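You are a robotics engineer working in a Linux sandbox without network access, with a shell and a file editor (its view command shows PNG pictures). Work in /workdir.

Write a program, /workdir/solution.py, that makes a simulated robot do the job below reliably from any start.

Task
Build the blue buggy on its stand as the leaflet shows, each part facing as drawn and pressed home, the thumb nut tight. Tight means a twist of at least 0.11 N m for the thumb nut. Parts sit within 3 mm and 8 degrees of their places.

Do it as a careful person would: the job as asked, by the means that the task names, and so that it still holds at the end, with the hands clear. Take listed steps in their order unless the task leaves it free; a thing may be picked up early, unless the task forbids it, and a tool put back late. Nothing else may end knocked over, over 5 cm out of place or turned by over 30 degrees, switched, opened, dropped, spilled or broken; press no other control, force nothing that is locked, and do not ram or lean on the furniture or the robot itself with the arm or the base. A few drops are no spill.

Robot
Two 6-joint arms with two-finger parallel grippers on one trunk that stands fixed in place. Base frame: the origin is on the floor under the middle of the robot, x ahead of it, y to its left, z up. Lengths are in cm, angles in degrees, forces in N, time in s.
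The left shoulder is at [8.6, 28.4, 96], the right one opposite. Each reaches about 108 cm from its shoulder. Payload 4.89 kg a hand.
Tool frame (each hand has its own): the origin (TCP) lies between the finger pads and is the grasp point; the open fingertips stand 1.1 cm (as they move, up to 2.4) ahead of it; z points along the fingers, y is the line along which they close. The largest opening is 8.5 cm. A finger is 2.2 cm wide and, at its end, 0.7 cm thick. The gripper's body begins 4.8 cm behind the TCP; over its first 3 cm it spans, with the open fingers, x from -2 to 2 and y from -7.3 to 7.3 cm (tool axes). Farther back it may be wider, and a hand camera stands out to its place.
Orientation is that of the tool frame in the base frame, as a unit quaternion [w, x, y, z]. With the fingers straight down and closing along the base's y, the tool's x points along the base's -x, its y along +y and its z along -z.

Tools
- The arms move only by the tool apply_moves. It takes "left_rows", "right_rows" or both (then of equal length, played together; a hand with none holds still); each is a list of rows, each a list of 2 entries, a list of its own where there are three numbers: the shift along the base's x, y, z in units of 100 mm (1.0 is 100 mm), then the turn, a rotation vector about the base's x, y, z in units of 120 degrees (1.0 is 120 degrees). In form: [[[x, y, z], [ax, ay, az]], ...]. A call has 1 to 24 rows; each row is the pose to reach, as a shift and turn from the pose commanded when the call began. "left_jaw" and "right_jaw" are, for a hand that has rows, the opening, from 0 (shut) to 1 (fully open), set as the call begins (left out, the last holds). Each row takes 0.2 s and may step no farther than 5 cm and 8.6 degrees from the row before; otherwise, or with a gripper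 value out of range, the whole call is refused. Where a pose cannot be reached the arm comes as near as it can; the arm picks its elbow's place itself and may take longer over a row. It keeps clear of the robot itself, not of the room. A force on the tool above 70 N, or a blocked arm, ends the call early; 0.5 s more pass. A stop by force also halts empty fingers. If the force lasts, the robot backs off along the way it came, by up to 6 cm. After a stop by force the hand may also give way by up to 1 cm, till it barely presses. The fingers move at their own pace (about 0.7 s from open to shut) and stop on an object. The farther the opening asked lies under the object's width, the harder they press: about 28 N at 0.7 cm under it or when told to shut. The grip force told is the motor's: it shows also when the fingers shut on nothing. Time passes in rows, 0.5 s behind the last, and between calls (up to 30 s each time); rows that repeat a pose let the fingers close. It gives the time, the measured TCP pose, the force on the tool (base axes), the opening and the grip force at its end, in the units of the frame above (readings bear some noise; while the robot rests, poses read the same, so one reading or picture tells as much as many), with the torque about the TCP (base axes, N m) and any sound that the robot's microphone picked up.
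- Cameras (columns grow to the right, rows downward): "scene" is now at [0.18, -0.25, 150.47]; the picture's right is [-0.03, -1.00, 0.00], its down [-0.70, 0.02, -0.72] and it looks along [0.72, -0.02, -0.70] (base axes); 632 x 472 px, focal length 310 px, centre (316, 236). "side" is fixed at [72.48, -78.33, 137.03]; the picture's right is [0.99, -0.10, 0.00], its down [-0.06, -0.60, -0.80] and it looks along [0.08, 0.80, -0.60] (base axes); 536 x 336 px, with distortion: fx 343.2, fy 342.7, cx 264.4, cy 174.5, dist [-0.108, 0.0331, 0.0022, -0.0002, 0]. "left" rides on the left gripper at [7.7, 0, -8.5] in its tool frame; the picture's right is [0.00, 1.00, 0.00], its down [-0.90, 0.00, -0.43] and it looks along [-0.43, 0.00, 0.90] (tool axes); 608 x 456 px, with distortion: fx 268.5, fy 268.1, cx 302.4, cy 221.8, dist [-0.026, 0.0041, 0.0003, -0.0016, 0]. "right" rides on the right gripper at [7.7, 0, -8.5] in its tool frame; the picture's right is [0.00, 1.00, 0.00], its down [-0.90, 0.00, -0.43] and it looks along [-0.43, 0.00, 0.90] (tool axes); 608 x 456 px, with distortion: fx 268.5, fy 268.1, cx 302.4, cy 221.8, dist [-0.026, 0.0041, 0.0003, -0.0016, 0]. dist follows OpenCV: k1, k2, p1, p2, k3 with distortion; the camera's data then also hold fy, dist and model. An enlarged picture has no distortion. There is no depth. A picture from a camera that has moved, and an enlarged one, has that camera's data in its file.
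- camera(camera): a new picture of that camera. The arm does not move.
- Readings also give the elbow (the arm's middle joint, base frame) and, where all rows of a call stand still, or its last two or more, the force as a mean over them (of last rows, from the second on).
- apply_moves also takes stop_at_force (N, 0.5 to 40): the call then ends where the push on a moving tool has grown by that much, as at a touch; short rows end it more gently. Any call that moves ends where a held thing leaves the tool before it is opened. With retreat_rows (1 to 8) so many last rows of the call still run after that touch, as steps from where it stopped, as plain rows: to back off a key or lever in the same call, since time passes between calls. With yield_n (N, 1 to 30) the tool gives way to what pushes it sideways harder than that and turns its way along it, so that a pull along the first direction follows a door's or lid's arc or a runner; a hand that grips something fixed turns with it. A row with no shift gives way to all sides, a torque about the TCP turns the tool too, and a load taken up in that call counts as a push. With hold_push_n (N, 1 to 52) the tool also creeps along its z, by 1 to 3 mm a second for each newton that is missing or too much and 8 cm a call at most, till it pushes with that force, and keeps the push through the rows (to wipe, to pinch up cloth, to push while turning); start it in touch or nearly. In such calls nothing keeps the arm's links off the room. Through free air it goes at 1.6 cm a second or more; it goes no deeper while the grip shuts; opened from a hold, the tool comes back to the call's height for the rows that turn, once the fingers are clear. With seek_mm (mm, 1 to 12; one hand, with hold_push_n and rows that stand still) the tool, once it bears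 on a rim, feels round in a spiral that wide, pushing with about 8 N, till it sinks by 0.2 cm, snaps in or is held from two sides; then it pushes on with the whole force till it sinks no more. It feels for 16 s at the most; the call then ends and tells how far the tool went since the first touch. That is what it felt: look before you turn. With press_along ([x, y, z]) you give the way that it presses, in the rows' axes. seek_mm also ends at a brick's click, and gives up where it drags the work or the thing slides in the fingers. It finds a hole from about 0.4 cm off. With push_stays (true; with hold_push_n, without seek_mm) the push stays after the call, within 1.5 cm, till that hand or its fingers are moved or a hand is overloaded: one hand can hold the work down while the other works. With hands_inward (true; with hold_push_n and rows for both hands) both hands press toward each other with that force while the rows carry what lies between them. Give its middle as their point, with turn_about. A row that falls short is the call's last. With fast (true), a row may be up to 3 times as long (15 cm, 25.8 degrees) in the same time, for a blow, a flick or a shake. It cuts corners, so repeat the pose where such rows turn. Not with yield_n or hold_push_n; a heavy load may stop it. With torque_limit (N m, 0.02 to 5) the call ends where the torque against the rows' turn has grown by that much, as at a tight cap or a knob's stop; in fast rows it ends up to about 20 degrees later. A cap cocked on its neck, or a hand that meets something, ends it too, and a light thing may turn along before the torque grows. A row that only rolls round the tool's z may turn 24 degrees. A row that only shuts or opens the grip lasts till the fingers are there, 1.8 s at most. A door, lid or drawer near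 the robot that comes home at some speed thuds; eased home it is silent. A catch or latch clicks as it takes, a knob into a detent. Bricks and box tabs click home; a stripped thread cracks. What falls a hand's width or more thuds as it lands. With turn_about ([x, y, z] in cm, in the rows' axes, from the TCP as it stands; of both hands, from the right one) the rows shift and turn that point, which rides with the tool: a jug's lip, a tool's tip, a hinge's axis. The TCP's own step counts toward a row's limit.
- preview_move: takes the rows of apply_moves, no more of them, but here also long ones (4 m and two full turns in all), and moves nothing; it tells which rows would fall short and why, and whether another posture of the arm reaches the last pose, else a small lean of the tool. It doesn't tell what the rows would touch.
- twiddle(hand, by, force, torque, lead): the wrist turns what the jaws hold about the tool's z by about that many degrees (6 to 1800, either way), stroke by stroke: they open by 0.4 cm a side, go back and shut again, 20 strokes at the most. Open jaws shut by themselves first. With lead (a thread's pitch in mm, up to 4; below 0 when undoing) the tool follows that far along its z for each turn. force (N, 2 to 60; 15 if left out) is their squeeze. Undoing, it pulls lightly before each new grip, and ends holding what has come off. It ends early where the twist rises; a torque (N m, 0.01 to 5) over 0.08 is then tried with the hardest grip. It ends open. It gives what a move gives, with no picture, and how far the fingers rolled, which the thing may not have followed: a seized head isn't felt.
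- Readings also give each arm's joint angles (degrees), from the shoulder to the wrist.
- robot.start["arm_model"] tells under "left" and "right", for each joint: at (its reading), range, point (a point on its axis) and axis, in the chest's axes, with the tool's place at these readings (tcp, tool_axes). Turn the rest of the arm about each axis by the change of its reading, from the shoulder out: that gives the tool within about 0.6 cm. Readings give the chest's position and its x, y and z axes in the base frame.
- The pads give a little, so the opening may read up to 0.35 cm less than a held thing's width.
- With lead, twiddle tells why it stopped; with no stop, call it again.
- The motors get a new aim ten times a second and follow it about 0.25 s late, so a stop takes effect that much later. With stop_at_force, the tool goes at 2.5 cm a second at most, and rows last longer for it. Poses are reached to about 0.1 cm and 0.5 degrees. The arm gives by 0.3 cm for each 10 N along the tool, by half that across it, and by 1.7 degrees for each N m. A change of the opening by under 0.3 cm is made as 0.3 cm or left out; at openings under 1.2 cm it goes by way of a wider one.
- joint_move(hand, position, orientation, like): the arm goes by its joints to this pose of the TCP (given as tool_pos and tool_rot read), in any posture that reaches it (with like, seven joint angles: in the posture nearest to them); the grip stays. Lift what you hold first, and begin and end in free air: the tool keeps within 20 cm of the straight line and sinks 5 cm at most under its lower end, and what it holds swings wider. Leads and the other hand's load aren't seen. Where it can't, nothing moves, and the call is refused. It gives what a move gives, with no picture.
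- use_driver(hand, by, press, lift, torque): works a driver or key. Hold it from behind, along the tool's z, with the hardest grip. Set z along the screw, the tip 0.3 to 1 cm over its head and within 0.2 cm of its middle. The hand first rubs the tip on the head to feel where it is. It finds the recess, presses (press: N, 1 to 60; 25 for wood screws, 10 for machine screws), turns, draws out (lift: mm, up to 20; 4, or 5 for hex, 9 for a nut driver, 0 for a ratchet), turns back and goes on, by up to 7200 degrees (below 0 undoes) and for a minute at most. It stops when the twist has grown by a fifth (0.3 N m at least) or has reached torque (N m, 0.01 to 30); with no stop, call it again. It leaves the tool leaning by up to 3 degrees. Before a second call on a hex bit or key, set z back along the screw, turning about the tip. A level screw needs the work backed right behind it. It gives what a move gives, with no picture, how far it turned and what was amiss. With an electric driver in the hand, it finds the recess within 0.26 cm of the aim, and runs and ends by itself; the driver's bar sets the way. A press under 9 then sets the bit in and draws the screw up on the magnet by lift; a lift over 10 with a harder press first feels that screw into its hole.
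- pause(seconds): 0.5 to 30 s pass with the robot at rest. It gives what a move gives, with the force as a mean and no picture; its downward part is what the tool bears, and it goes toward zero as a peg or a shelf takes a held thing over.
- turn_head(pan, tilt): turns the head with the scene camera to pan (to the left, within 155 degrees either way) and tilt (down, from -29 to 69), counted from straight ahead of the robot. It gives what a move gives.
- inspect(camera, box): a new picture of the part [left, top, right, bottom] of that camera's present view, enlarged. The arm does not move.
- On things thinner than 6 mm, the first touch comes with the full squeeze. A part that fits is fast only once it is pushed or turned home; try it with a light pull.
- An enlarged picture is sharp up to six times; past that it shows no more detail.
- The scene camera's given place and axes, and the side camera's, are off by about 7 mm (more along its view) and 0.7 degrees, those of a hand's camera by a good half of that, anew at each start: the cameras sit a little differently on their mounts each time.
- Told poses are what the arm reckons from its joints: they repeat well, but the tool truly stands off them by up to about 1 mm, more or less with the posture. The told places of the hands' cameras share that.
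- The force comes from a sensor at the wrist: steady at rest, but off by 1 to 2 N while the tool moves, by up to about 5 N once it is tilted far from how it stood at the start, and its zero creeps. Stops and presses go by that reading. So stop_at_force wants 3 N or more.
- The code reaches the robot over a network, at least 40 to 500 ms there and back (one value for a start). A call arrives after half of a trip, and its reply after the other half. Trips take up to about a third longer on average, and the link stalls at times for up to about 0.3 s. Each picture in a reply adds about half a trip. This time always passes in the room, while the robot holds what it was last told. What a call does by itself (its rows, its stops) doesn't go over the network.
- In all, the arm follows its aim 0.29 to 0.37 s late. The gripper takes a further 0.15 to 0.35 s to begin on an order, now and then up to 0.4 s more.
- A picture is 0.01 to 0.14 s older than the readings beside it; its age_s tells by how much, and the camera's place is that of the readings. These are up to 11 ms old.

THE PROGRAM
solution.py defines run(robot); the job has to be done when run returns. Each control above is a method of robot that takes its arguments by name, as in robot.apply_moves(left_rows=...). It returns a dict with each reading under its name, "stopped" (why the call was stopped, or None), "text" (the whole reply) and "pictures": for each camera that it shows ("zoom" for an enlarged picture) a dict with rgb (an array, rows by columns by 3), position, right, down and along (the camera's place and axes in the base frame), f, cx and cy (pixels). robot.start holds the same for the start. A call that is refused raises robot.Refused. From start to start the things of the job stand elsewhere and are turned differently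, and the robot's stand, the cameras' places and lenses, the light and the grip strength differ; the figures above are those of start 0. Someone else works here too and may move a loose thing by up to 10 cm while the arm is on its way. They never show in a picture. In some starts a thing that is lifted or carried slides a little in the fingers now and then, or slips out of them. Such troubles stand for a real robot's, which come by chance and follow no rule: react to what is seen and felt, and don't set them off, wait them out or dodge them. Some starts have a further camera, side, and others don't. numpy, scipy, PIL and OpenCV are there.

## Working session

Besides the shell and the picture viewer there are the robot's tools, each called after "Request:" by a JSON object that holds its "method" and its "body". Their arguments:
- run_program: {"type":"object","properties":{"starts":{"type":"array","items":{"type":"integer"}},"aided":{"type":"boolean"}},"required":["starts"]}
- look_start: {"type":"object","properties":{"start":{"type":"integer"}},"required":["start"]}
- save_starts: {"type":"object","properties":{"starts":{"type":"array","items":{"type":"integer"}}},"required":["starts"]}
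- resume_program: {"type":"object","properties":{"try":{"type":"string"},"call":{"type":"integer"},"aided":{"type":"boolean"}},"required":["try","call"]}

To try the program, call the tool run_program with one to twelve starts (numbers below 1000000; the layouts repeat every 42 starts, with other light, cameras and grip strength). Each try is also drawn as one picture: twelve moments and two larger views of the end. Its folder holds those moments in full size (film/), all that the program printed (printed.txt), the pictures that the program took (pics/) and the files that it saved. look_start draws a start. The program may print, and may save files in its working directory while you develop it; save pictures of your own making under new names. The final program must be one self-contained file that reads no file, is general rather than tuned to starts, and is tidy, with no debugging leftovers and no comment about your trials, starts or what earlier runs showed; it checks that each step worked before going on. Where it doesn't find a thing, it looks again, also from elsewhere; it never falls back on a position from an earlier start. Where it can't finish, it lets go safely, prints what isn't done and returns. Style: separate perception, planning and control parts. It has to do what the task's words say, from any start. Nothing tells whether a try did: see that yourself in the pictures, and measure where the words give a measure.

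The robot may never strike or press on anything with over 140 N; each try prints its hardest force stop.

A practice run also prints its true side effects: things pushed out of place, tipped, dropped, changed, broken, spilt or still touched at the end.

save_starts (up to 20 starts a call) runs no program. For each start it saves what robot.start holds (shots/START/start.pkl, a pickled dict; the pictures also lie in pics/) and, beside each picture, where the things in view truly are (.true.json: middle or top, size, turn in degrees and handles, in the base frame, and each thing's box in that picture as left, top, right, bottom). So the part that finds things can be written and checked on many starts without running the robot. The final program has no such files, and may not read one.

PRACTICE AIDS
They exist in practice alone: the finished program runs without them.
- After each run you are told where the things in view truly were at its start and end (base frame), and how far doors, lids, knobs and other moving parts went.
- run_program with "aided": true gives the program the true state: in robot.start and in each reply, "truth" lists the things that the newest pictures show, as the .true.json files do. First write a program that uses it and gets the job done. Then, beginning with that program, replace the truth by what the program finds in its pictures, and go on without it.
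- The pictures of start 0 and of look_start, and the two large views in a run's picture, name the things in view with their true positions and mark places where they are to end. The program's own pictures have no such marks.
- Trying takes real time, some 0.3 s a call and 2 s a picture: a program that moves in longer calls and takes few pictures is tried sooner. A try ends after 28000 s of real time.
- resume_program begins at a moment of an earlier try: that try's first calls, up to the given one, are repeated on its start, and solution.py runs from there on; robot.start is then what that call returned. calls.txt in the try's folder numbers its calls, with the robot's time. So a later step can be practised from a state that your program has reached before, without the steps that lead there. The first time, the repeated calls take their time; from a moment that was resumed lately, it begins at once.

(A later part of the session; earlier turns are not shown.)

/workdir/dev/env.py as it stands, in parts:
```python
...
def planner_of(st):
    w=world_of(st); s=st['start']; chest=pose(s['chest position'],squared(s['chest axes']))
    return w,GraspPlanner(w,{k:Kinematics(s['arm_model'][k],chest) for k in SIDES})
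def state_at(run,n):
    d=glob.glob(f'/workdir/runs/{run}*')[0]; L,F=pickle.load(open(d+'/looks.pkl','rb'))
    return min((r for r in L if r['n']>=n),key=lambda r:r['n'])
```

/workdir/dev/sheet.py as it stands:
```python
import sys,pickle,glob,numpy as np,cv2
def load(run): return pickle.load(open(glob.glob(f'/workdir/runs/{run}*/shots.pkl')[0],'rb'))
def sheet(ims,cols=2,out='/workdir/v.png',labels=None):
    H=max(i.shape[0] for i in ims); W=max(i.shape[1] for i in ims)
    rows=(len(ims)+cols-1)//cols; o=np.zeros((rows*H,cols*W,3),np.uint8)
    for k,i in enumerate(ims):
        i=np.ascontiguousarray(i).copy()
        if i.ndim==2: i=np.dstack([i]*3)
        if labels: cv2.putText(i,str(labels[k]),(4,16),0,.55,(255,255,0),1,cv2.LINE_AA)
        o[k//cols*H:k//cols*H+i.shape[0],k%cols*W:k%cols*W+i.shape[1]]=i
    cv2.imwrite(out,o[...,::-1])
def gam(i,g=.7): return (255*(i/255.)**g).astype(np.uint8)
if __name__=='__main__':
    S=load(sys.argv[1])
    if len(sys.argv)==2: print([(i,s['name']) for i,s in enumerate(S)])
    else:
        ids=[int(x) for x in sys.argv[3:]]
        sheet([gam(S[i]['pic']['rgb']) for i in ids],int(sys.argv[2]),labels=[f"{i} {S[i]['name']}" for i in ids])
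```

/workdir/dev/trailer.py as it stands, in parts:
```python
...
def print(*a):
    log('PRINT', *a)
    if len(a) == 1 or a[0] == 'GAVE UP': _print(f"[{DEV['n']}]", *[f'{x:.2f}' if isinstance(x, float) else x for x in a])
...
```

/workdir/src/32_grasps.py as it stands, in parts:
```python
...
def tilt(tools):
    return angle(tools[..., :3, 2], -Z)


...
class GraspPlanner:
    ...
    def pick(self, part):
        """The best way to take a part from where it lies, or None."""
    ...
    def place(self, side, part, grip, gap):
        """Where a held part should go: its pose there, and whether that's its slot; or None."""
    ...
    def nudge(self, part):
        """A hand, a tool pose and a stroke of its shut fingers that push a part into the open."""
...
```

```bash
cd /workdir; cat src/40_control.py src/50_scout.py
```

```text
# ======================================================================================
# Control
# ======================================================================================

class Setback(Exception):
    """A step didn't go as planned."""


class Lost(Setback):
    """A search found nothing."""


class Link:
    """The robot's controls, its newest readings, and how many snaps it has heard."""

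    def __init__(self, robot):
        self.robot, self.readings, self.snaps = robot, dict(robot.start), 0

    def call(self, control, **arguments):
        try:
            reply = getattr(self.robot, control)(**arguments)
        except self.robot.Refused as refusal:
            raise Setback(f'{control} was refused: {refusal}') from refusal
        self.readings.update(reply)
        self.snaps += any(sound in str(reply.get('heard')) for sound in ('snap', 'click'))
        return reply

    def enlarge(self, name, box):
        return self.call('inspect', camera=name, box=box)['pictures']['zoom']


class Head:
    """The scene camera."""

    def __init__(self, link):
        self.link, self.camera = link, Camera(link.readings['pictures']['scene'])
        self.told = None

    def face(self, pan, tilt):
        """Turns the head and takes in all that it sees."""
        self.link.call('turn_head', pan=pan, tilt=tilt)
        view = View(self.link.call('camera', camera='scene')['pictures']['scene'], self.camera)
        self.told = view.told
        return view

    def look(self, point, half):
        box = self.camera.box_around(self.told, point, half)
        return View(self.link.enlarge('scene', box), self.camera)


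class Hand:
    """One arm with its gripper and camera.

    Its pose is where the tool is measured to be; its aim is where it was last told to be.
    """

    GIVE = 0.045

    def __init__(self, link, side):
        start = link.readings
        chest = pose(start['chest position'], squared(start['chest axes']))
        self.link, self.side = link, side
        self.arm = Kinematics(start['arm_model'][side], chest)
        self.camera = Camera(start['pictures'][side])
        self.pose = self.aim = self._told_pose()
        self.mount = inverse(self.pose) @ told_pose(start['pictures'][side])
        self.parking = pose((52, 47 * SIDES[side], 106), DOWN)
        self.load = self.grip = None

    def _told_pose(self):
        w, *vector = self.link.readings[f'{self.side}_tool_rot']
        return pose(self.link.readings[f'{self.side}_tool_pos'],
                    Rotation.from_quat([*vector, w]).as_matrix())

    @property
    def gap(self):
        return float(np.clip(self.link.readings[f'{self.side}_finger_gap'], 0, FULL_OPENING))

    @property
    def force(self):
        return np.array(self.link.readings[f'{self.side}_ft_force'])

    def short_of(self, goal, way):
        return (goal - self.pose)[:3, 3] @ way

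    def rows(self, poses):
        twists = [twist_between(self.aim, p) for p in poses]
        return {f'{self.side}_rows': [[list(t[:3] / 10), list(np.degrees(t[3:]) / 120)]
                                      for t in twists]}

    def arrive(self, path, stopped):
        """Takes in the readings after a move; a stop leaves the aim at the tool, or beside it."""
        self.pose = self._told_pose()
        if not stopped:
            self.aim = path[-1]
        elif "row's line" in stopped:
            way = unit((path[-1] - path[0])[:3, 3])
            self.aim = shifted(path[-1], -way * self.short_of(path[-1], way))
        else:
            self.aim = self.pose

    def _play(self, poses, gap=None, **options):
        if gap is not None:
            options[f'{self.side}_jaw'] = float(min(gap / FULL_OPENING, 1))
        reply = self.link.call('apply_moves', **self.rows(poses), **options)
        self.arrive([self.aim, *poses], reply['stopped'])
        return reply

    def follow(self, path, gap=None, **options):
        """Moves through free air."""
        while path:
            near = list(itertools.takewhile(lambda p: apart(self.aim, p)[1] < 90, path[:24]))
            reply = self._play(near, gap, **options)
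            distance, degrees = apart(self.pose, near[-1])
            if reply['stopped'] or distance > 0.8 or degrees > 2:
                raise Setback(f'the {self.side} arm fell short ({reply["stopped"]})')
            miss = twist_between(self.aim, self.pose)
            self.aim = twisted(self.aim, miss * (0.8 if distance > 0.2 else 0.3))
            path, gap = path[len(near):], None

    def glide(self, goal):
        self.follow(straight_path(self.aim, goal, 0.8))

    def feel(self, goal, force=5, step=0.4):
        """Moves slowly, till it meets something; gives the distance that is left."""
        path = straight_path(self.aim, goal, step)
        while path:
            if self._play(path[:24], stop_at_force=force)['stopped']:
                break
            path = path[24:]
        return apart(self.pose, goal)[0]

    def push(self, way, distance, force):
        """Moves straight on from where the tool stands, till it's held up by the force."""
        self.feel(shifted(pose(self.pose[:3, 3], self.aim[:3, :3]), distance * way), force, 0.12)

    def set_gap(self, gap):
        self._play([self.aim], gap)

    def seek(self, way, width):
        """Feels round for an opening, in a spiral some mm wide, with a light push."""
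        before = self.force
        reply = self._play([self.aim] * 2, hold_push_n=8, press_along=list(way), seek_mm=width)
        if not reply['stopped']:
            self.aim = shifted(self.pose, self.GIVE * (before - self.force))

    def screw(self, degrees, pitch, torque):
        """Turns what the fingers stand round; gives whether the twist rose to the torque."""
        reply = self.link.call('twiddle', hand=self.side, by=degrees, force=20, torque=torque,
                               lead=pitch)
        self.pose = self.aim = self._told_pose()
        return 'torque asked' in str(reply['stopped'])

    def look(self, point, half):
        box = self.camera.box_around(self.pose @ self.mount, point, half)
        view = View(self.link.enlarge(self.side, box), self.camera)
        self.pose = view.told @ inverse(self.mount)
        view.blockers.append((gripper_shape(round(self.gap, 1)), self.pose))
        return view

    def outline(self, gap):
        """Points on the hand, at its present opening and at another, and on its load."""
        points = [all_gripper_points(self.gap), all_gripper_points(self.gap if gap is None else gap)]
        if self.load:
            points.append(apply(self.grip, self.load.shape.skin_points[:300]))
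        return np.concatenate(points)


class Arms:
    """Moves the two hands about, one at a time, with the other one parked."""

    def __init__(self, link, world):
        self.link, self.world = link, world
        self.hands = {side: Hand(link, side) for side in SIDES}

    def park(self, hand):
        if apart(hand.pose, hand.parking)[0] < 1:
            return
        if self.world.edge is None:
            hand.follow(thinned(hand.arm, next(crossings(hand.arm, hand.aim, hand.parking))))
        else:
            self.join(hand, hand.parking, None if hand.load else FULL_OPENING)

    def park_both(self):
        for hand in self.hands.values():
            self.park(hand)

    def press(self, pushes, force):
        """Drives hands on, each along a way and by some play, till the force is reached; eases off."""
        paths = {}
        for hand, way, play in pushes:
            start = pose(hand.pose[:3, 3], hand.aim[:3, :3])
            reach = play + 0.3 + 1.3 * hand.GIVE * force
            paths[hand] = [shifted(start, way * gone) for gone in np.linspace(0, reach, 24)]
        if not self._play_together(paths, stop_at_force=force):
            self._play_together({hand: [hand.pose] for hand in paths})

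    def _play_together(self, paths, **options):
        for hand, path in paths.items():
            options.update(hand.rows(path))
        stopped = self.link.call('apply_moves', **options)['stopped']
        for hand, path in paths.items():
            hand.arrive(path, stopped)
        return stopped

    def other(self, hand):
        return next(other for other in self.hands.values() if other is not hand)

    def travel(self, hand, goal, gap=None):
        self.park(self.other(hand))
        self.join(hand, goal, gap)

    def join(self, hand, goal, gap=None):
        """Moves a hand on its own side of the buggy, leaving the other one where it is."""
        legs = plan_route(hand.arm, Relief(self.world, hand.load), hand.aim, goal, hand.outline(gap))
        if legs is None:
            raise Setback(f'the {hand.side} arm has no way to go')
        lift, crossing, descent = legs
        hand.follow(lift)
        hand.follow(crossing, gap)
        if gap is not None and abs(hand.gap - gap) > 0.35:
            hand.set_gap(gap)
        hand.follow(descent, stop_at_force=10)


# ======================================================================================
# The job
# ======================================================================================

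class Scout:
    """Takes the cameras round to find the chassis, the cards and the parts."""

    HEAD_ANGLES = ((0, 42), (20, 42), (-20, 42), (0, 55), (0, 30))
    CALIBRATION_OUTLOOKS = ((100, 15), (30, 35), (10, 0), (-50, 20))

    def __init__(self, link, world, arms):
        self.world, self.arms, self.head = world, arms, Head(link)

    def survey(self):
        world = self.world
        self.arms.park_both()
        front, fit = self._spot_chassis()
        world.set_up(levelled(fit.pose))
        world.edge = find_table_edge(front, world)
        sightings = [(front, fit)]
        for hand in self.arms.hands.values():
            sightings += self._calibration_round(hand)
        world.set_up(levelled(calibrate(sightings, world.chassis.pose)))
        world.edge = find_table_edge(front, world)
        overview = self._overlook()
        world.bare_places = find_bare_places(overview, world)
        for side, view in zip(SIDES, overview[:2]):
            overview += self._find_card(side, view)
        for side in reversed(SIDES):
            parts = [part for part in world.parts if part.slot.side == side]
            for part in sorted(parts, key=lambda p: (p.slot.holder is None, -p.shape.radius)):
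                self.locate(part, overview)

    def _spot_chassis(self):
        for angles in self.HEAD_ANGLES:
            wide = self.head.face(*angles)
            ahead = np.array([80, 0, self.world.level])
            learn_white([self.head.look(ahead, 30)])
            for near in spot_chassis(wide, self.world.level):
                view = self.head.look(near - 2 * Z, 22)
                fit = find_chassis(view, near, 4)
                if fit.good:
                    return view, fit
        raise Setback("the chassis isn't to be seen")

    def _calibration_round(self, hand):
        """Fits of the chassis in views from several sides."""
        target, views = apply(self.world.chassis.pose, -X), []
        for heading, lean in self.CALIBRATION_OUTLOOKS:
            tool = sighting_poses(hand.mount, target, 28, outlook(-SIDES[hand.side] * heading, lean))
            if np.isfinite(hand.arm.strain(hand.arm.solve(tool[None]))[0]):
                self.arms.travel(hand, tool, FULL_OPENING)
                views.append(hand.look(target, 11))
        learn_white(views)
        sightings = sight_chassis(views, self.world.chassis.pose[:3, 3])
        if len(sightings) < 2:
            raise Setback(f"the {hand.side} camera doesn't make out the chassis")
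        return sightings

    def _overlook(self):
        """The scene camera's views of the table to the right and to the left of the stand."""
        self.arms.park_both()
        middle = self.world.chassis.pose[:3, 3] - 3 * Z
        return [self.head.look(middle + 23 * sign * Y, 27) for sign in SIDES.values()]

    def _find_card(self, side, overview):
        """Finds a card and the holders on it; gives the hand camera's views of it."""
        world, card = self.world, self.world.cards[side]
        card.pose = find_card(overview, side, world).pose
        views = self.look_round(self.arms.hands[side], card, 2, 34, 17)
        fit = fit_card(views, card, world)
        if not fit.good:
            fit = max((find_card(view, side, world) for view in views), key=lambda f: f.score)
            card.pose = fit.pose
            fit = fit_card(views, card, world)
        card.pose = fit.pose
        for part in world.parts:
            if part.slot.side == side and part.slot.holder is not None:
                part.pose = card.pose @ part.slot.holder
        return views

    def nearest_hand(self, point):
        """The hand on that side of the robot; near the middle, the one that is already out."""
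        return max(self.arms.hands.values(), key=lambda hand: SIDES[hand.side] * point[1] +
                   24 * (apart(hand.pose, hand.parking)[0] > 1))

    def look_round(self, hand, thing, count, distance, half, earlier=()):
        """Pictures of a thing from several sides."""
        lookouts = Lookouts(hand.arm, hand.mount, Relief(self.world), thing,
                            self.world.things(thing), distance)
        if not len(lookouts.tools):
            raise Setback(f"the {hand.side} camera can't be brought there")
        views = list(earlier)
        for _ in range(count):
            tool = lookouts.best(hand.pose, [view.eye for view in views])
            self.arms.travel(hand, tool, FULL_OPENING)
            views.append(hand.look(thing.middle, half))
        return views

    def look_closely(self, part):
        """Measures a part's pose, if it lies about where it's believed to."""
        hand, half = self.nearest_hand(part.middle), max(part.shape.radius + 2, 4.5)
        views, part.unread = [], False
        for count in (2, 1):
            views = self.look_round(hand, part, count, 23, half, views)
            fit = find_near(views, part, self.world)
            part.pose = fit.pose
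            part.unread = not read_mark(views, part, self.world)
            if fit.score < 0.75 or fit.good and (not part.unread or part.pose[2, 2] < -0.5):
                break
        if not fit.good or overlaps(part.shape, fit.pose, self.world.things(part)):
            part.pose = None
        return part.pose is not None

    def _sweep(self, side):
        """A hand camera's views of the table and the chassis on its side."""
        hand, views = self.arms.hands[side], []
        for x, y, heading in ((-8, 8, 60), (8, 8, 60), (12, 26, 20), (-8, 30, 0)):
            target = apply(self.world.chassis.pose, (x, SIDES[side] * y, -3))
            tool = sighting_poses(hand.mount, target, 33, outlook(-SIDES[side] * heading, 5))
            if np.isfinite(hand.arm.strain(hand.arm.solve(tool[None]))[0]):
                self.arms.travel(hand, tool, FULL_OPENING)
                views.append(hand.look(target, 18))
        return views

    def _look_about(self, where):
        """Wide views of the place where a part was last known to be."""
        spot = Thing(NUT.shape, where)
        return self.look_round(self.nearest_hand(spot.middle), spot, 2, 33, 16)

    def locate(self, part, overview=()):
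        """Finds a loose part: where it's believed to be, else wherever its like shows."""
        last, side, tried = part.pose, part.slot.side, []
        if last is not None and self.look_closely(part):
            return
        other = next(s for s in SIDES if s != side)
        for take_views in (lambda: overview, lambda: () if last is None else self._look_about(last),
                           self._overlook, partial(self._sweep, side), partial(self._sweep, other)):
            fits = find_loose(take_views(), part, self.world)
            fits.sort(key=lambda fit: -fit.score - 0.5 * (
                SIDES[side] * (fit.pose[1, 3] - self.world.chassis.pose[1, 3]) > 0))
            for fit in [f for f in fits if all(apart(f.pose, t)[0] > 1.5 for t in tried)][:3]:
                tried.append(fit.pose)
                part.pose = fit.pose
                if self.look_closely(part):
                    return
        raise Lost(f"the {part.slot.name} isn't to be found")

    def locate_chassis(self):
        chassis = self.world.chassis
        for hand in self.arms.hands.values():
            fit = track_chassis(self.look_round(hand, chassis, 2, 32, 18), self.world, 11)
            if fit.edges > 0.45:
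                self.world.move_chassis(fit.pose)
                chassis.doubtful = False
                return
        raise Lost("the chassis isn't to be found")

    def inspect(self, part):
        """Measures how a part that has been put into its slot sits there."""
        world = self.world
        views = self.look_round(self.nearest_hand(part.middle), part, 2, 23, part.shape.radius + 4)
        chassis = track_chassis(views, world, 2.5)
        if chassis.edges < 0.45:
            world.chassis.doubtful = True
            raise Setback("the chassis isn't where it was")
        goal = chassis.pose @ part.slot.place
        distance, degrees = apart(goal, world.goal(part))
        if distance > 0.25 or degrees > 1.5:
            world.move_chassis(chassis.pose)
        fit = max((judge(views, part.shape, start, 0.3, belief(start, 0.5, 8), world.things(part))
                   for start in (part.pose, part.kind.nearest_twin(goal, part.pose))),
                  key=lambda fit: fit.evidence)
        if not fit.confirmed:
            raise Setback("it doesn't show in its place")
        part.pose = fit.pose
        read_mark(views, part, world)
        return misfit(part, chassis.pose, part.pose)
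```

```bash
cd /workdir; cat src/52_build.py; cat dev/trailer.py dev/build.py dev/env.py
```

```text
class Carrier:
    """Takes parts up, watches how they sit in the fingers, and lays them down."""

    def __init__(self, world, arms, planner):
        self.world, self.arms, self.planner = world, arms, planner
        self.taken_from = None

    def pick(self, part):
        """Gives the hand that holds the part."""
        pick = self.planner.pick(part)
        if pick is None:
            self.nudge(part)
            raise Setback("the fingers can't get at it")
        hand, part.pose = self.arms.hands[pick.side], pick.twin
        tool = part.pose @ pick.hold.poses
        out = way_out(tool)
        self.arms.travel(hand, shifted(tool, CLEARANCE * out), pick.opening)
        view = hand.look(part.middle, part.shape.radius + 1.5)
        fit = judge([view], part.shape, part.pose, 0.3, belief(part.pose, 0.1, 2),
                    self.world.things(part))
        if not fit.confirmed:
            raise Setback("it isn't where it was")
        part.pose, tool = fit.pose, fit.pose @ pick.hold.poses
        self.planner.failures.append(tool)
        hand.glide(shifted(tool, 2.4 * out))
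        if hand.feel(tool) > 0.2:
            raise Setback('the fingers met something on their way down')
        hand.set_gap(0)
        if not -0.45 < hand.gap - pick.hold.widths < 0.25:
            hand.set_gap(pick.opening)
            raise Setback('the fingers shut on something of another width')
        hand.load, hand.grip, self.taken_from = part, inverse(pick.hold.poses), tool
        hand.glide(shifted(tool, CLEARANCE * out))
        self.see_load(hand)
        self.planner.failures.pop()
        return hand

    def nudge(self, part):
        """Pushes a part away from what it lies against, if there is a way to."""
        plan = self.planner.nudge(part)
        if plan is not None:
            side, tool, stroke = plan
            hand = self.arms.hands[side]
            self.planner.failures.append(tool)
            self.arms.travel(hand, shifted(tool, CLEARANCE * Z), 0)
            if hand.feel(tool) < 0.2:
                left = hand.feel(shifted(tool, stroke), 4, 0.25)
                part.pose = shifted(part.pose, unit(stroke) * max(NUDGE - left, 0))
                hand.glide(shifted(hand.pose, -0.2 * unit(stroke)))
            self.lift_off(hand)

    def see_load(self, hand, view=None):
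        """Measures how the part sits in the fingers; gives whether it has sunk in them."""
        part = hand.load
        part.pose = hand.pose @ hand.grip
        view = view or hand.look(part.middle, part.shape.radius + 1.5)
        fit = find_in_hand(view, part, hand.pose, hand.grip, self.world.things(part))
        if fit.edges < 0.5 or hand.gap < 0.5:
            raise Setback("it doesn't show in the fingers")
        shift = apply(fit.pose, part.shape.middle) - part.middle
        turned = apart(part.pose, part.kind.nearest_twin(fit.pose, part.pose))[1] > 6
        hand.grip, part.pose = inverse(hand.pose) @ fit.pose, fit.pose
        if turned or norm(np.cross(shift, way_out(hand.pose))) > 0.3:
            raise Setback('it has shifted in the fingers')
        return norm(shift) > 0.25

    def carry(self, hand):
        """Brings the held part before its next place; gives its pose there, and if that's its slot."""
        part = hand.load
        for _ in range(5):
            place = self.planner.place(hand.side, part, hand.grip, hand.gap)
            if place is None:
                break
            where, in_slot = place
            back = -self.world.way_in(part) * part.slot.hover if in_slot else 2 * Z
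            self.arms.travel(hand, shifted(where, back) @ inverse(hand.grip))
            if not self.see_load(hand):
                return place
        self.planner.failures.append(self.taken_from)
        raise Setback('it sits badly in the fingers')

    def lay_down(self, hand, where):
        tool = where @ inverse(hand.grip)
        hand.glide(shifted(tool, Z))
        hand.feel(tool, 3, 0.15)
        hand.load.regrasps += 1
        self.planner.failures.append(tool)
        self.release(hand)

    def release(self, hand):
        part, hand.load = hand.load, None
        part.pose = hand.pose @ hand.grip
        hand.set_gap(hand.gap + 2 * SWEEP + 0.2)
        self.lift_off(hand)

    def lift_off(self, hand):
        hand.glide(shifted(hand.pose, CLEARANCE * way_out(hand.pose)))

    def put_back(self, hand):
        """Returns what a hand holds to where it was taken from; notes where a lost part fell."""
        part = hand.load
        hand.set_gap(0)
        if hand.gap < 0.5:
            hand.load, part.pose = None, hand.pose @ hand.grip
            drop = part.middle[2] - self.world.floor_under(part.middle) - 1
            part.pose = shifted(part.pose, -drop * Z)
            return
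        self.arms.travel(hand, shifted(self.taken_from, CLEARANCE * way_out(self.taken_from)))
        hand.feel(self.taken_from, 3, 0.2)
        self.release(hand)


class Fitter:
    """Puts held parts into their slots, drives them home and checks them."""

    SEATING_FORCE, SNAP_FORCES = 10, (12, 16, 20, 25, 32)
    NUT_TORQUE = 0.17

    def __init__(self, link, world, arms, planner, scout, carrier):
        self.link, self.world, self.arms = link, world, arms
        self.planner, self.scout, self.carrier = planner, scout, carrier
        self.backing = None

    def insert(self, hand, where):
        """Feels the held part into its slot, drives it home and lets go of it."""
        part, slot = hand.load, hand.load.slot
        place, snaps = inverse(self.world.chassis.pose) @ where, self.link.snaps
        if slot.sideways:
            self._back_up(hand, part)
        for width in (2, 3, 4, 5):
            chassis = self._line_up(hand, place)
            way, home = self.world.way_in(part), chassis @ place @ inverse(hand.grip)
            if self._enter(hand, home, way, width):
                if slot.pitch:
                    hand.load, part.pose = None, hand.pose @ hand.grip
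                    return self._tighten(hand, part)
                self._drive(hand, part, home, snaps)
                if part.fast and slot.snaps or self._has_entered(hand, chassis):
                    return self.carrier.release(hand)
            hand.glide(shifted(hand.pose, -way * (slot.hover - hand.short_of(home, way))))
        self.planner.failures.append(home)
        raise Setback("it doesn't go in")

    def _enter(self, hand, home, way, width):
        """Feels the held part into the mouth of its slot; gives whether it has gone in."""
        slot = hand.load.slot
        hand.glide(shifted(home, -way * (slot.depth + slot.lead_in + 0.3)))
        hand.feel(home, 4, 0.12)
        print(slot.name, 'left', hand.short_of(home, way))
        if hand.short_of(home, way) > min(slot.bite + 0.15, slot.mouth):
            hand.push(way, hand.short_of(home, way) + 0.2, 8)
            print(slot.name, 'left after push', hand.short_of(home, way))
        if hand.short_of(home, way) > slot.mouth:
            hand.seek(way, width)
            print(slot.name, 'left after seek', hand.short_of(home, way))
        return hand.short_of(home, way) < max(slot.bite + 0.25, slot.mouth)

    def _line_up(self, hand, place):
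        """Measures the held part and the chassis in one picture; gives the chassis' pose."""
        part, world = hand.load, self.world
        for _ in range(3):
            view = hand.look(apply(world.chassis.pose @ place, part.shape.middle),
                             part.shape.radius + 3.5)
            self.carrier.see_load(hand, view)
            chassis = judge([view], CHASSIS, world.chassis.pose, 0.3,
                            belief(world.chassis.pose, 0.15, 0.3), world.things(world.chassis), 1200)
            if chassis.edges < 0.42 and chassis.seen > 40:
                world.chassis.doubtful = True
                raise Setback("the chassis isn't where it was")
            hover = shifted(chassis.pose @ place, -world.way_in(part) * part.slot.hover)
            if apart(part.pose, hover)[0] < 0.3 and apart(part.pose, hover)[1] < 3:
                break
            hand.glide(hover @ inverse(hand.grip))
        return chassis.pose

    def _has_entered(self, hand, chassis):
        part = hand.load
        view = hand.look(apply(hand.pose @ hand.grip, part.shape.middle), part.shape.radius + 2)
        fit = find_in_hand(view, part, hand.pose, hand.grip, self.world.things(part))
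        if fit.confirmed:
            hand.grip = inverse(hand.pose) @ fit.pose
        return misfit(part, chassis, hand.pose @ hand.grip)[0] < part.slot.mouth + 0.05

    def _drive(self, hand, part, home, snaps):
        """Presses a part home, harder and harder till a snap is heard, if it's one that snaps."""
        way = self.world.way_in(part)
        for force in self.SNAP_FORCES if part.slot.snaps else [self.SEATING_FORCE]:
            pushes = [(hand, way, max(hand.short_of(home, way), 0))]
            self.arms.press(pushes + [(self.backing, -way, 0)] if self.backing else pushes, force)
            part.fast = self.link.snaps > snaps or not part.slot.snaps
            print(part.slot.name, 'force', force, part.fast, 'left', hand.short_of(home, way))
            if part.fast:
                return

    def _tighten(self, hand, part):
        """Screws on the nut that the fingers stand round."""
        for _ in range(6):
            part.fast = hand.screw(1800, part.slot.pitch, self.NUT_TORQUE)
            if part.fast:
                break
        self.carrier.lift_off(hand)

    def _back_up(self, hand, part):
        """Sets the other hand's fingertips against the far end of the axle that takes a push."""
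        way, hub = self.world.way_in(part), self.world.goal(part)[:3, 3]
        on_axle = [p for p in self.world.parts if p.fitted and p.kind in (MOTOR, WHEEL)]
        far = max(on_axle, key=lambda p: (p.pose[:3, 3] - hub) @ way)
        helper = self.arms.other(hand)
        plan = self.planner.touch(far, np.zeros(3), -way, [helper.side])
        if plan is None:
            raise Setback("the other hand can't back it up")
        self.arms.join(helper, shifted(plan[1], 1.5 * way), 0)
        self.backing = helper
        helper.feel(shifted(plan[1], -0.1 * way), 3, 0.1)

    def withdraw(self):
        """Takes a backing hand off the buggy."""
        if self.backing:
            helper, self.backing = self.backing, None
            helper.glide(shifted(helper.pose, 2 * SIDES[helper.side] * self.world.chassis.pose[:3, 1]))
            self.arms.park(helper)

    def check(self, part):
        """Looks whether a part is home; where it's nearly so, drives it on and looks again."""
        for tries_left in (2, 1, 0):
            self.withdraw()
            short, aside, degrees = self.scout.inspect(part)
            if aside > 0.4 or short > part.slot.depth + 0.3:
                raise Setback("it isn't in its place")
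            if short < 0.17 and degrees < 5 and part.fast or \
                    not tries_left and np.hypot(short, aside) < 0.25 and degrees < 7:
                part.fitted = True
                return
            if tries_left:
                (self._retighten if part.slot.pitch else self._press)(part)
        raise Setback("it doesn't go home")

    def _press(self, part):
        """Presses on a part with the shut fingertips."""
        way, snaps = self.world.way_in(part), self.link.snaps
        sides = [part.slot.side] if part.slot.sideways else list(SIDES)
        was_fast = part.fast
        for point in part.kind.press_points:
            plan = self.planner.touch(part, np.array(point), way, sides)
            if plan is not None:
                hand, tool = self.arms.hands[plan[0]], plan[1]
                self.arms.travel(hand, shifted(tool, -1.2 * way), 0)
                if part.slot.sideways:
                    self._back_up(hand, part)
                hand.feel(shifted(tool, 0.3 * way), 4, 0.15)
                self._drive(hand, part, shifted(tool, part.slot.bite * way), snaps)
                hand.glide(shifted(tool, -1.2 * way))
        part.fast |= was_fast

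    def _retighten(self, part):
        side, tool, opening = self.planner.regrip(part)
        hand = self.arms.hands[side]
        self.arms.travel(hand, shifted(tool, 2 * Z), opening)
        if hand.feel(tool) > 0.2:
            raise Setback('the fingers met something on their way down')
        self._tighten(hand, part)


class Builder:
    """Puts the parts on, one after the other."""

    MOST_STAGES, MOST_SETBACKS = 20, 9

    def __init__(self, robot):
        link, self.world = Link(robot), World()
        self.arms = Arms(link, self.world)
        planner = GraspPlanner(self.world, {side: h.arm for side, h in self.arms.hands.items()})
        self.scout = Scout(link, self.world, self.arms)
        self.carrier = Carrier(self.world, self.arms, planner)
        self.fitter = Fitter(link, self.world, self.arms, planner, self.scout, self.carrier)

    def install(self, part):
        setbacks = 0
        for _ in range(self.MOST_STAGES):
            try:
                self.let_go()
                self._advance(part)
            except Setback as setback:
                print(f'{part.slot.name}: {setback}')
                setbacks += 3 if isinstance(setback, Lost) else 1
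            if part.fitted:
                return
            if setbacks >= self.MOST_SETBACKS:
                break
            part.doubtful = True
        raise Setback(f"the {part.slot.name} couldn't be put on")

    def _advance(self, part):
        """Takes the part one stage on: to a rest on the table, or into its slot."""
        if self.world.chassis.doubtful:
            self.scout.locate_chassis()
        if part.doubtful:
            self.scout.locate(part)
        short, aside, degrees = misfit(part, self.world.chassis.pose, part.pose)
        part.fast &= np.hypot(short, aside) < 1.5
        if not part.fast and (short > part.slot.depth - 0.1 or aside > 0.4 or degrees > 15):
            hand = self.carrier.pick(part)
            where, in_slot = self.carrier.carry(hand)
            if not in_slot:
                return self.carrier.lay_down(hand, where)
            self.fitter.insert(hand, where)
        self.fitter.check(part)

    def let_go(self):
        """Takes the hands off the buggy, and has them lay down what they hold."""
        self.fitter.withdraw()
        for hand in self.arms.hands.values():
            if hand.load:
                self.carrier.put_back(hand)


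def run(robot):
    builder = Builder(robot)
    try:
        builder.scout.survey()
        for part in builder.world.parts:
            builder.install(part)
    except Setback as setback:
        print(f'Stopped: {setback}.')
    for step in (builder.let_go, builder.arms.park_both):
        try:
            step()
        except Setback as setback:
            print(f'While clearing the hands: {setback}.')
    missing = [part.slot.name for part in builder.world.parts if not part.fitted]
    print(f"Not done: {', '.join(missing)}." if missing else 'The buggy is built.')


# ---------------- development trailer ----------------
import pickle, time, traceback, base64, zlib, sys
np.set_printoptions(precision=2, suppress=True, linewidth=200)
DEV = dict(n=FIRST_CALL, looks=[], builder=None, log=open('log.txt', 'w'), t0=time.time(), truth=None)
def log(*a):
    DEV['log'].write(' '.join(f'{x:.2f}' if isinstance(x, float) else str(x) for x in a) + '\n'); DEV['log'].flush()
_print = print
def print(*a):
    log('PRINT', *a)
    if len(a) == 1 or a[0] == 'GAVE UP': _print(f"[{DEV['n']}]", *[f'{x:.2f}' if isinstance(x, float) else x for x in a])
_call = Link.call
def call(self, control, **k):
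    DEV['n'] += 1
    r = _call(self, control, **k)
    if r.get('truth'): DEV['truth'] = r['truth']
    sides = [k['hand']] if 'hand' in k else [x for x in SIDES if x + '_rows' in k]
    opts = {a: (len(b) if a.endswith('rows') else np.round(b, 2).tolist() if not isinstance(b, str) else b) for a, b in k.items()}
    s = f"#{DEV['n']} {r.get('clock')} {control} {opts}"
    for side in sides: s += f" -> {r[side + '_tool_pos']} F{r[side + '_ft_force']} gap {r[side + '_finger_gap']}"
    known = ('clock', 'left_', 'right_', 'chest', 'head pan', 'truth', 'stopped', 'right joints', 'left joints')
    extra = [l for l in r['text'].split('\n') if l.strip() and not l.startswith(known)]
    log(s, 'STOPPED ' + str(r['stopped']) if r['stopped'] else '', ' | '.join(extra)[:600] if control not in ('inspect', 'camera') else '')
    return r
Link.call = call
def snapshot():
    b = DEV['builder']; w = b.world
    return dict(chassis=w.chassis.pose, stand=w.stand.pose, cards={s: c.pose for s, c in w.cards.items()}, level=w.level, edge=w.edge, bare=w.bare_places,
                parts=[(p.pose, p.fitted, p.doubtful) for p in w.parts], head=(b.scout.head.told, b.scout.head.camera.error, b.scout.head.camera.white),
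                hands={s: (h.camera.error, h.camera.white, h.mount) for s, h in b.arms.hands.items()}, start=DEV['start'])
def wrap_look(cls):
    f = cls.look
    def look(self, point, half):
        v = f(self, point, half); v.n = DEV['n']
        DEV['looks'].append(dict(n=v.n, side=getattr(self, 'side', 'scene'), told=v.told, focal=v.focal, centre=v.centre, gap=getattr(self, 'gap', None), tool=getattr(self, 'pose', None),
                                 grip=getattr(self, 'grip', None), load=self.load.slot.name if getattr(self, 'load', None) else None, state=snapshot(), truth=DEV['truth']))
        return v
    cls.look = look
wrap_look(Hand); wrap_look(Head)
FITS = []
_judge = judge
def shape_name(shape):
    return next((s.name.split()[-1] for s in SLOTS if s.kind.shape is shape), 'chassis' if shape is CHASSIS else 'card')
def note(label, views, shape, fit, before=None):
    FITS.append(([v.n for v in views if hasattr(v, 'n')], shape_name(shape), label, fit.pose))
    d = '' if before is None else twist_between(before, fit.pose) * [1, 1, 1, 57.3, 57.3, 57.3]
    log('   FIT', label, shape_name(shape), FITS[-1][0], f'e{fit.edges:.2f} p{fit.paint:.2f} n{fit.seen}', apply(fit.pose, shape.middle), 'up', fit.pose[2, :3], d)
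def judge(views, shape, where, *a, **k):
    fit = _judge(views, shape, where, *a, **k)
    caller = sys._getframe(1)
    if caller.f_code.co_name == '<genexpr>' and 'part' in caller.f_locals: note('_check', views, shape, fit, where)
    if 'self' in caller.f_locals and isinstance(caller.f_locals['self'], (Carrier, Fitter, Scout)): note(caller.f_code.co_name, views, shape, fit, where)
    return fit
def wrap_fit(name, get):
    f = globals()[name]
    def g(*a):
        views, shape, before = get(*a); fit = f(*a); note(name, views, shape, fit, before); return fit
    globals()[name] = g
wrap_fit('find_near', lambda v, p, w: (v, p.shape, p.pose))
wrap_fit('track_chassis', lambda v, w, r: (v, CHASSIS, w.chassis.pose))
wrap_fit('fit_card', lambda v, p, w: (v, p.shape, p.pose))
wrap_fit('find_chassis', lambda v, *a: ([v], CHASSIS, None))
wrap_fit('find_in_hand', lambda v, p, t, g, o: ([v], p.shape, t @ g))
_misfit = misfit
def misfit(part, chassis, where):
    r = _misfit(part, chassis, where); local = part.kind.nearest_twin(inverse(chassis) @ where, part.slot.place)
    if r[1] < 3: log('   MISFIT', part.slot.name, np.array(r), twist_between(part.slot.place, local) * [1, 1, 1, 57.3, 57.3, 57.3])
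    return r
_pick = GraspPlanner.pick
def pick(self, part):
    k = _pick(self, part)
    log('   PICK', part.slot.name, k and f'{k.side} cost {k.cost:.1f} hold {k.hold.costs:.1f} w {k.hold.widths:.2f} open {k.opening:.1f} tilt {tilt(k.twin @ k.hold.poses):.0f} at {k.hold.poses[:3, 3]}'); return k
GraspPlanner.pick = pick
_place = GraspPlanner.place
def place(self, side, part, grip, gap):
    r = _place(self, side, part, grip, gap)
    log('   PLACE', r and f'slot={r[1]} {r[0][:3, 3]} up {r[0][2, :3]} tilt {tilt(r[0] @ inverse(grip)):.0f}'); return r
GraspPlanner.place = place
_locate = Scout.locate
def locate(self, part, *a):
    log('== locate', part.slot.name); return _locate(self, part, *a)
Scout.locate = locate
_install = Builder.install
def install(self, part):
    if part.fitted: return
    pickle.dump(snapshot(), open(f"state_{DEV['n']}.pkl", 'wb'))
    if STOP_AT and part.slot.name == STOP_AT: raise Setback('dev stop')
    log('===== install', part.slot.name, 'from call', DEV['n'], 'real', int(time.time() - DEV['t0']))
    try: _install(self, part)
    except Setback as e:
        print('GAVE UP', e)
        if self.world.chassis.doubtful: raise
Builder.install = install
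_init = Builder.__init__
def init(self, robot):
    state = STATE and pickle.loads(zlib.decompress(base64.b64decode(STATE)))
    if state:
        class Resumed:
            start = {**state['start'], **{k: v for k, v in robot.start.items() if k != 'pictures'}}
            def __getattr__(s, n): return getattr(robot, n)
        for p in Resumed.start['pictures'].values(): p['rgb'] = np.zeros(p['shape'])
        _init(self, Resumed()); w = self.world
        w.chassis.pose, w.stand.pose, w.level, w.edge, w.bare_places = (state[k] for k in ('chassis', 'stand', 'level', 'edge', 'bare'))
        for s, c in w.cards.items(): c.pose = state['cards'][s]
        for p, v in zip(w.parts, state['parts']): p.pose, p.fitted, p.doubtful = v
        h = self.scout.head; h.told, h.camera.error, h.camera.white = state['head']
        for s, h in self.arms.hands.items(): h.camera.error, h.camera.white, h.mount = state['hands'][s]
        self.scout.survey = lambda: None
    else: _init(self, robot)
    st = state['start'] if state else robot.start
    DEV['start'] = {**{k: st[k] for k in ('arm_model', 'chest position', 'chest axes')},
                    'pictures': {n: {**{k: v for k, v in p.items() if k != 'rgb'}, 'shape': p['rgb'].shape} for n, p in st['pictures'].items()}}
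    DEV['builder'] = self
Builder.__init__ = init
_run = run
def run(robot):
    try: (EXPERIMENT or _run)(robot)
    except Exception: print(traceback.format_exc()[-900:])
    pickle.dump((DEV['looks'], FITS), open('looks.pkl', 'wb'))
    _print('calls', DEV['n'], 'pictures', len(DEV['looks']), 'real', int(time.time() - DEV['t0']))
"""build.py [final] [state=path] [stop=name] [exp=file]"""
import sys,glob,base64,zlib
a=dict((x.split('=',1)+[''])[:2] for x in sys.argv[1:])
s=''.join(open(f).read() for f in sorted(glob.glob('/workdir/src/*.py')))
if 'final' not in a:
    st=base64.b64encode(zlib.compress(open(a['state'],'rb').read())).decode() if 'state' in a else None
    n=int(a['state'].split('_')[-1][:-4]) if st else 0
    s+=f'\nSTATE = {st!r}\nFIRST_CALL = {n}\nSTOP_AT = {a.get("stop")!r}\nEXPERIMENT = None\n'
    if 'exp' in a: s+=open(a['exp']).read()
    s+=open('/workdir/dev/trailer.py').read()
compile(s,'solution.py','exec'); open('/workdir/solution.py','w').write(s); print(len(s.split('\n')),'lines')
import sys,os,glob,json,time,pickle; sys.path.insert(0,'/workdir/dev')
from sheet import *
for _f in sorted(glob.glob('/workdir/src/*.py')): exec(compile(open(_f).read(),_f,'exec'))
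np.set_printoptions(precision=2,suppress=True,linewidth=200)
def overlay(v,items,col=(0,255,0),im=None):
    if im is None: im=gam(v.rgb.astype(np.uint8)).copy()
    for i,(sh,T) in enumerate(items):
        _,pts,_,w=sh.contour(apply(inverse(T),v.eye),1500); pts=apply(T,pts)
        if len(pts)==0: continue
        for (a,b) in v.project(pts[v.shows(pts,items[:i]+items[i+1:])]): cv2.circle(im,(int(a*16+8),int(b*16+8)),8,col,-1,cv2.LINE_AA,4)
    return im
KINDS={'motor':MOTOR,'clamp':CLAMP,'nut':NUT,'wheel':WHEEL,'controller':CONTROLLER,'shield':SHIELD,'pack':BATTERY,'receiver':RECEIVER,'sensor':SENSOR,'lamp':LAMP}
RUNS=['009_start0','010_start6','010_start9','010_start15','010_start22']
def dataset(run):
    """views, chassis pose, [(name, hand, pose, views)]"""
    S=load(run); ch,errs=pickle.load(open(f'/workdir/dev/cal_{run}.pkl','rb')); P=pickle.load(open('/workdir/dev/poses.pkl','rb')); cams={}
    for s in S:
        if s['hand'] not in cams: cams[s['hand']]=Camera(s['pic']); cams[s['hand']].error=errs[s['hand']]
        s['v']=View(s['pic'],cams[s['hand']],[(gripper_shape(8.5),pose(*s['tool']))] if 'tool' in s else [])
    for h in cams: learn_white([s['v'] for s in S if s['hand']==h and s['name'][:2] in('ch','C','L','R')])
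    L=[s for s in S if s['hand']!='scene' and s['name'][:2] not in('ch','ca')]
    return S,ch,[(L[i]['name'].split('_')[0],L[i]['hand'],P[run,i//3],[s['v'] for s in L[i:i+3]]) for i in range(0,len(L),3)],{'left':P[run,'lcard'],'right':P[run,'rcard']}
from PIL import Image
def looks(run):
    """the looks of a dev run as Views (with .n, .rec), and the fits"""
    d=glob.glob(f'/workdir/runs/{run}*')[0]; L,F=pickle.load(open(d+'/looks.pkl','rb'))
    files=sorted(glob.glob(d+'/pics/*_zoom.png'),key=lambda f:int(os.path.basename(f).split('_')[0]))[-len(L):]; out={}
    for rec,f in zip(L,files):
        j=json.load(open(f[:-4]+'.json')); pic=dict(rgb=np.array(Image.open(f).convert('RGB')),f=rec['focal'],cx=rec['centre'][0]+.5,cy=rec['centre'][1]+.5,position=rec['told'][:3,3],right=rec['told'][:3,0],down=rec['told'][:3,1],along=rec['told'][:3,2])
        cam=Camera(pic); st=rec['state']
        cam.error,cam.white=(st['head'][1:] if rec['side']=='scene' else st['hands'][rec['side']][:2])
        v=View(pic,cam,[(gripper_shape(round(rec['gap'],1)),rec['tool'])] if rec['side']!='scene' else []); v.n=rec['n']; v.rec=rec; v.file=f; out[v.n]=v
    return out,F
def world_of(st):
    w=World(); w.chassis.pose,w.stand.pose,w.level,w.edge,w.bare_places=(st[k] for k in('chassis','stand','level','edge','bare'))
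    for s,c in w.cards.items(): c.pose=st['cards'][s]
    for p,v in zip(w.parts,st['parts']): p.pose,p.fitted,p.doubtful=v
    return w
SHAPES={'chassis':CHASSIS,**{k:v.shape for k,v in KINDS.items()}}
def planner_of(st):
    w=world_of(st); s=st['start']; chest=pose(s['chest position'],squared(s['chest axes']))
    return w,GraspPlanner(w,{k:Kinematics(s['arm_model'][k],chest) for k in SIDES})
def state_at(run,n):
    d=glob.glob(f'/workdir/runs/{run}*')[0]; L,F=pickle.load(open(d+'/looks.pkl','rb'))
    return min((r for r in L if r['n']>=n),key=lambda r:r['n'])
```

```bash
cd /workdir/dev; cat > r8.py <<'E'
from env import *
import time
def T(label,f):
    t=time.process_time(); r=f(); print(f'{label}: {time.process_time()-t:.1f}s'); return r
r=state_at('017_start7',1077); w,pl=planner_of(r['state']); p=w.parts[12]
print(p.pose)
k=T('pick',lambda:pl.pick(p)); print(k and (k.cost,k.side))
n=T('nudge',lambda:pl.nudge(p)); print(n, n and tilt(n[1]))
r=state_at('017_start5',748); w,pl=planner_of(r['state']); p=w.parts[10]
k=T('pick',lambda:pl.pick(p)); print(k and (k.cost,k.side,k.opening))
n=T('nudge',lambda:pl.nudge(p)); print(n)
r=state_at('017_start7',451); w,pl=planner_of(r['state']); p=w.parts[9]
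print(r['load'],r['n'])
if r['load']:
    print(T('place',lambda:pl.place(r['side'],p,r['grip'],r['gap'])))
    p.unread=True
    print(T('place unread',lambda:pl.place(r['side'],p,r['grip'],r['gap'])))
E
python3 r8.py; cat r5.py
```

```text
[[-0.68 -0.14 -0.72 70.43]
 [ 0.73 -0.14 -0.67 10.63]
 [-0.   -0.98  0.2  75.41]
 [ 0.    0.    0.    1.  ]]
pick: 0.9s
None
nudge: 1.2s
None None
pick: 1.3s
(np.float64(23.02260261872583), 'left', np.float64(6.0))
nudge: 1.0s
None
receiver 451
place: 1.6s
(array([[  0.  ,   0.87,   0.5 ,  78.28],
       [ -0.  ,   0.5 ,  -0.87, -13.4 ],
       [ -1.  ,   0.  ,   0.  ,  75.25],
       [  0.  ,   0.  ,   0.  ,   1.  ]]), False)
place unread: 1.3s
(array([[  0.  ,   0.87,   0.5 ,  78.28],
       [ -0.  ,   0.5 ,  -0.87, -13.4 ],
       [ -1.  ,   0.  ,   0.  ,  75.25],
       [  0.  ,   0.  ,   0.  ,   1.  ]]), False)
from env import *
import copy
def moved(st,d):
    st=copy.deepcopy(st); s=lambda T: None if T is None else shifted(T,d)
    st['chassis'],st['stand']=s(st['chassis']),s(st['stand']); st['cards']={k:s(v) for k,v in st['cards'].items()}
    st['parts']=[(s(p[0]),)+tuple(p[1:]) for p in st['parts']]; st['edge']+=d[0]; st['bare']=st['bare']+d[:2]; return st
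if __name__=='__main__':
  files=sorted(glob.glob('/workdir/runs/017_start6/state_*.pkl'),key=lambda f:int(f.split('_')[-1][:-4]))
  for i,f in enumerate(files):
    st=pickle.load(open(f,'rb'))
    if i in(1,5,12) and 0: continue
    print(SLOTS[i].name)
    for x,y in ((78.3,-5),(78.3,10),(83.3,0),(83.3,5)):
        w,P=planner_of(moved(st,np.array([x,y,0])-st['chassis'][:3,3]*[1,1,0])); p=w.parts[i]; relief=Relief(w,p)
        print('   ',x,y,*[f"{side} best {P.fitting(side,relief,p,holds_of(p.kind))[0].min():.1f} " for side in SIDES],P.onward(relief,p)[1].round())
```

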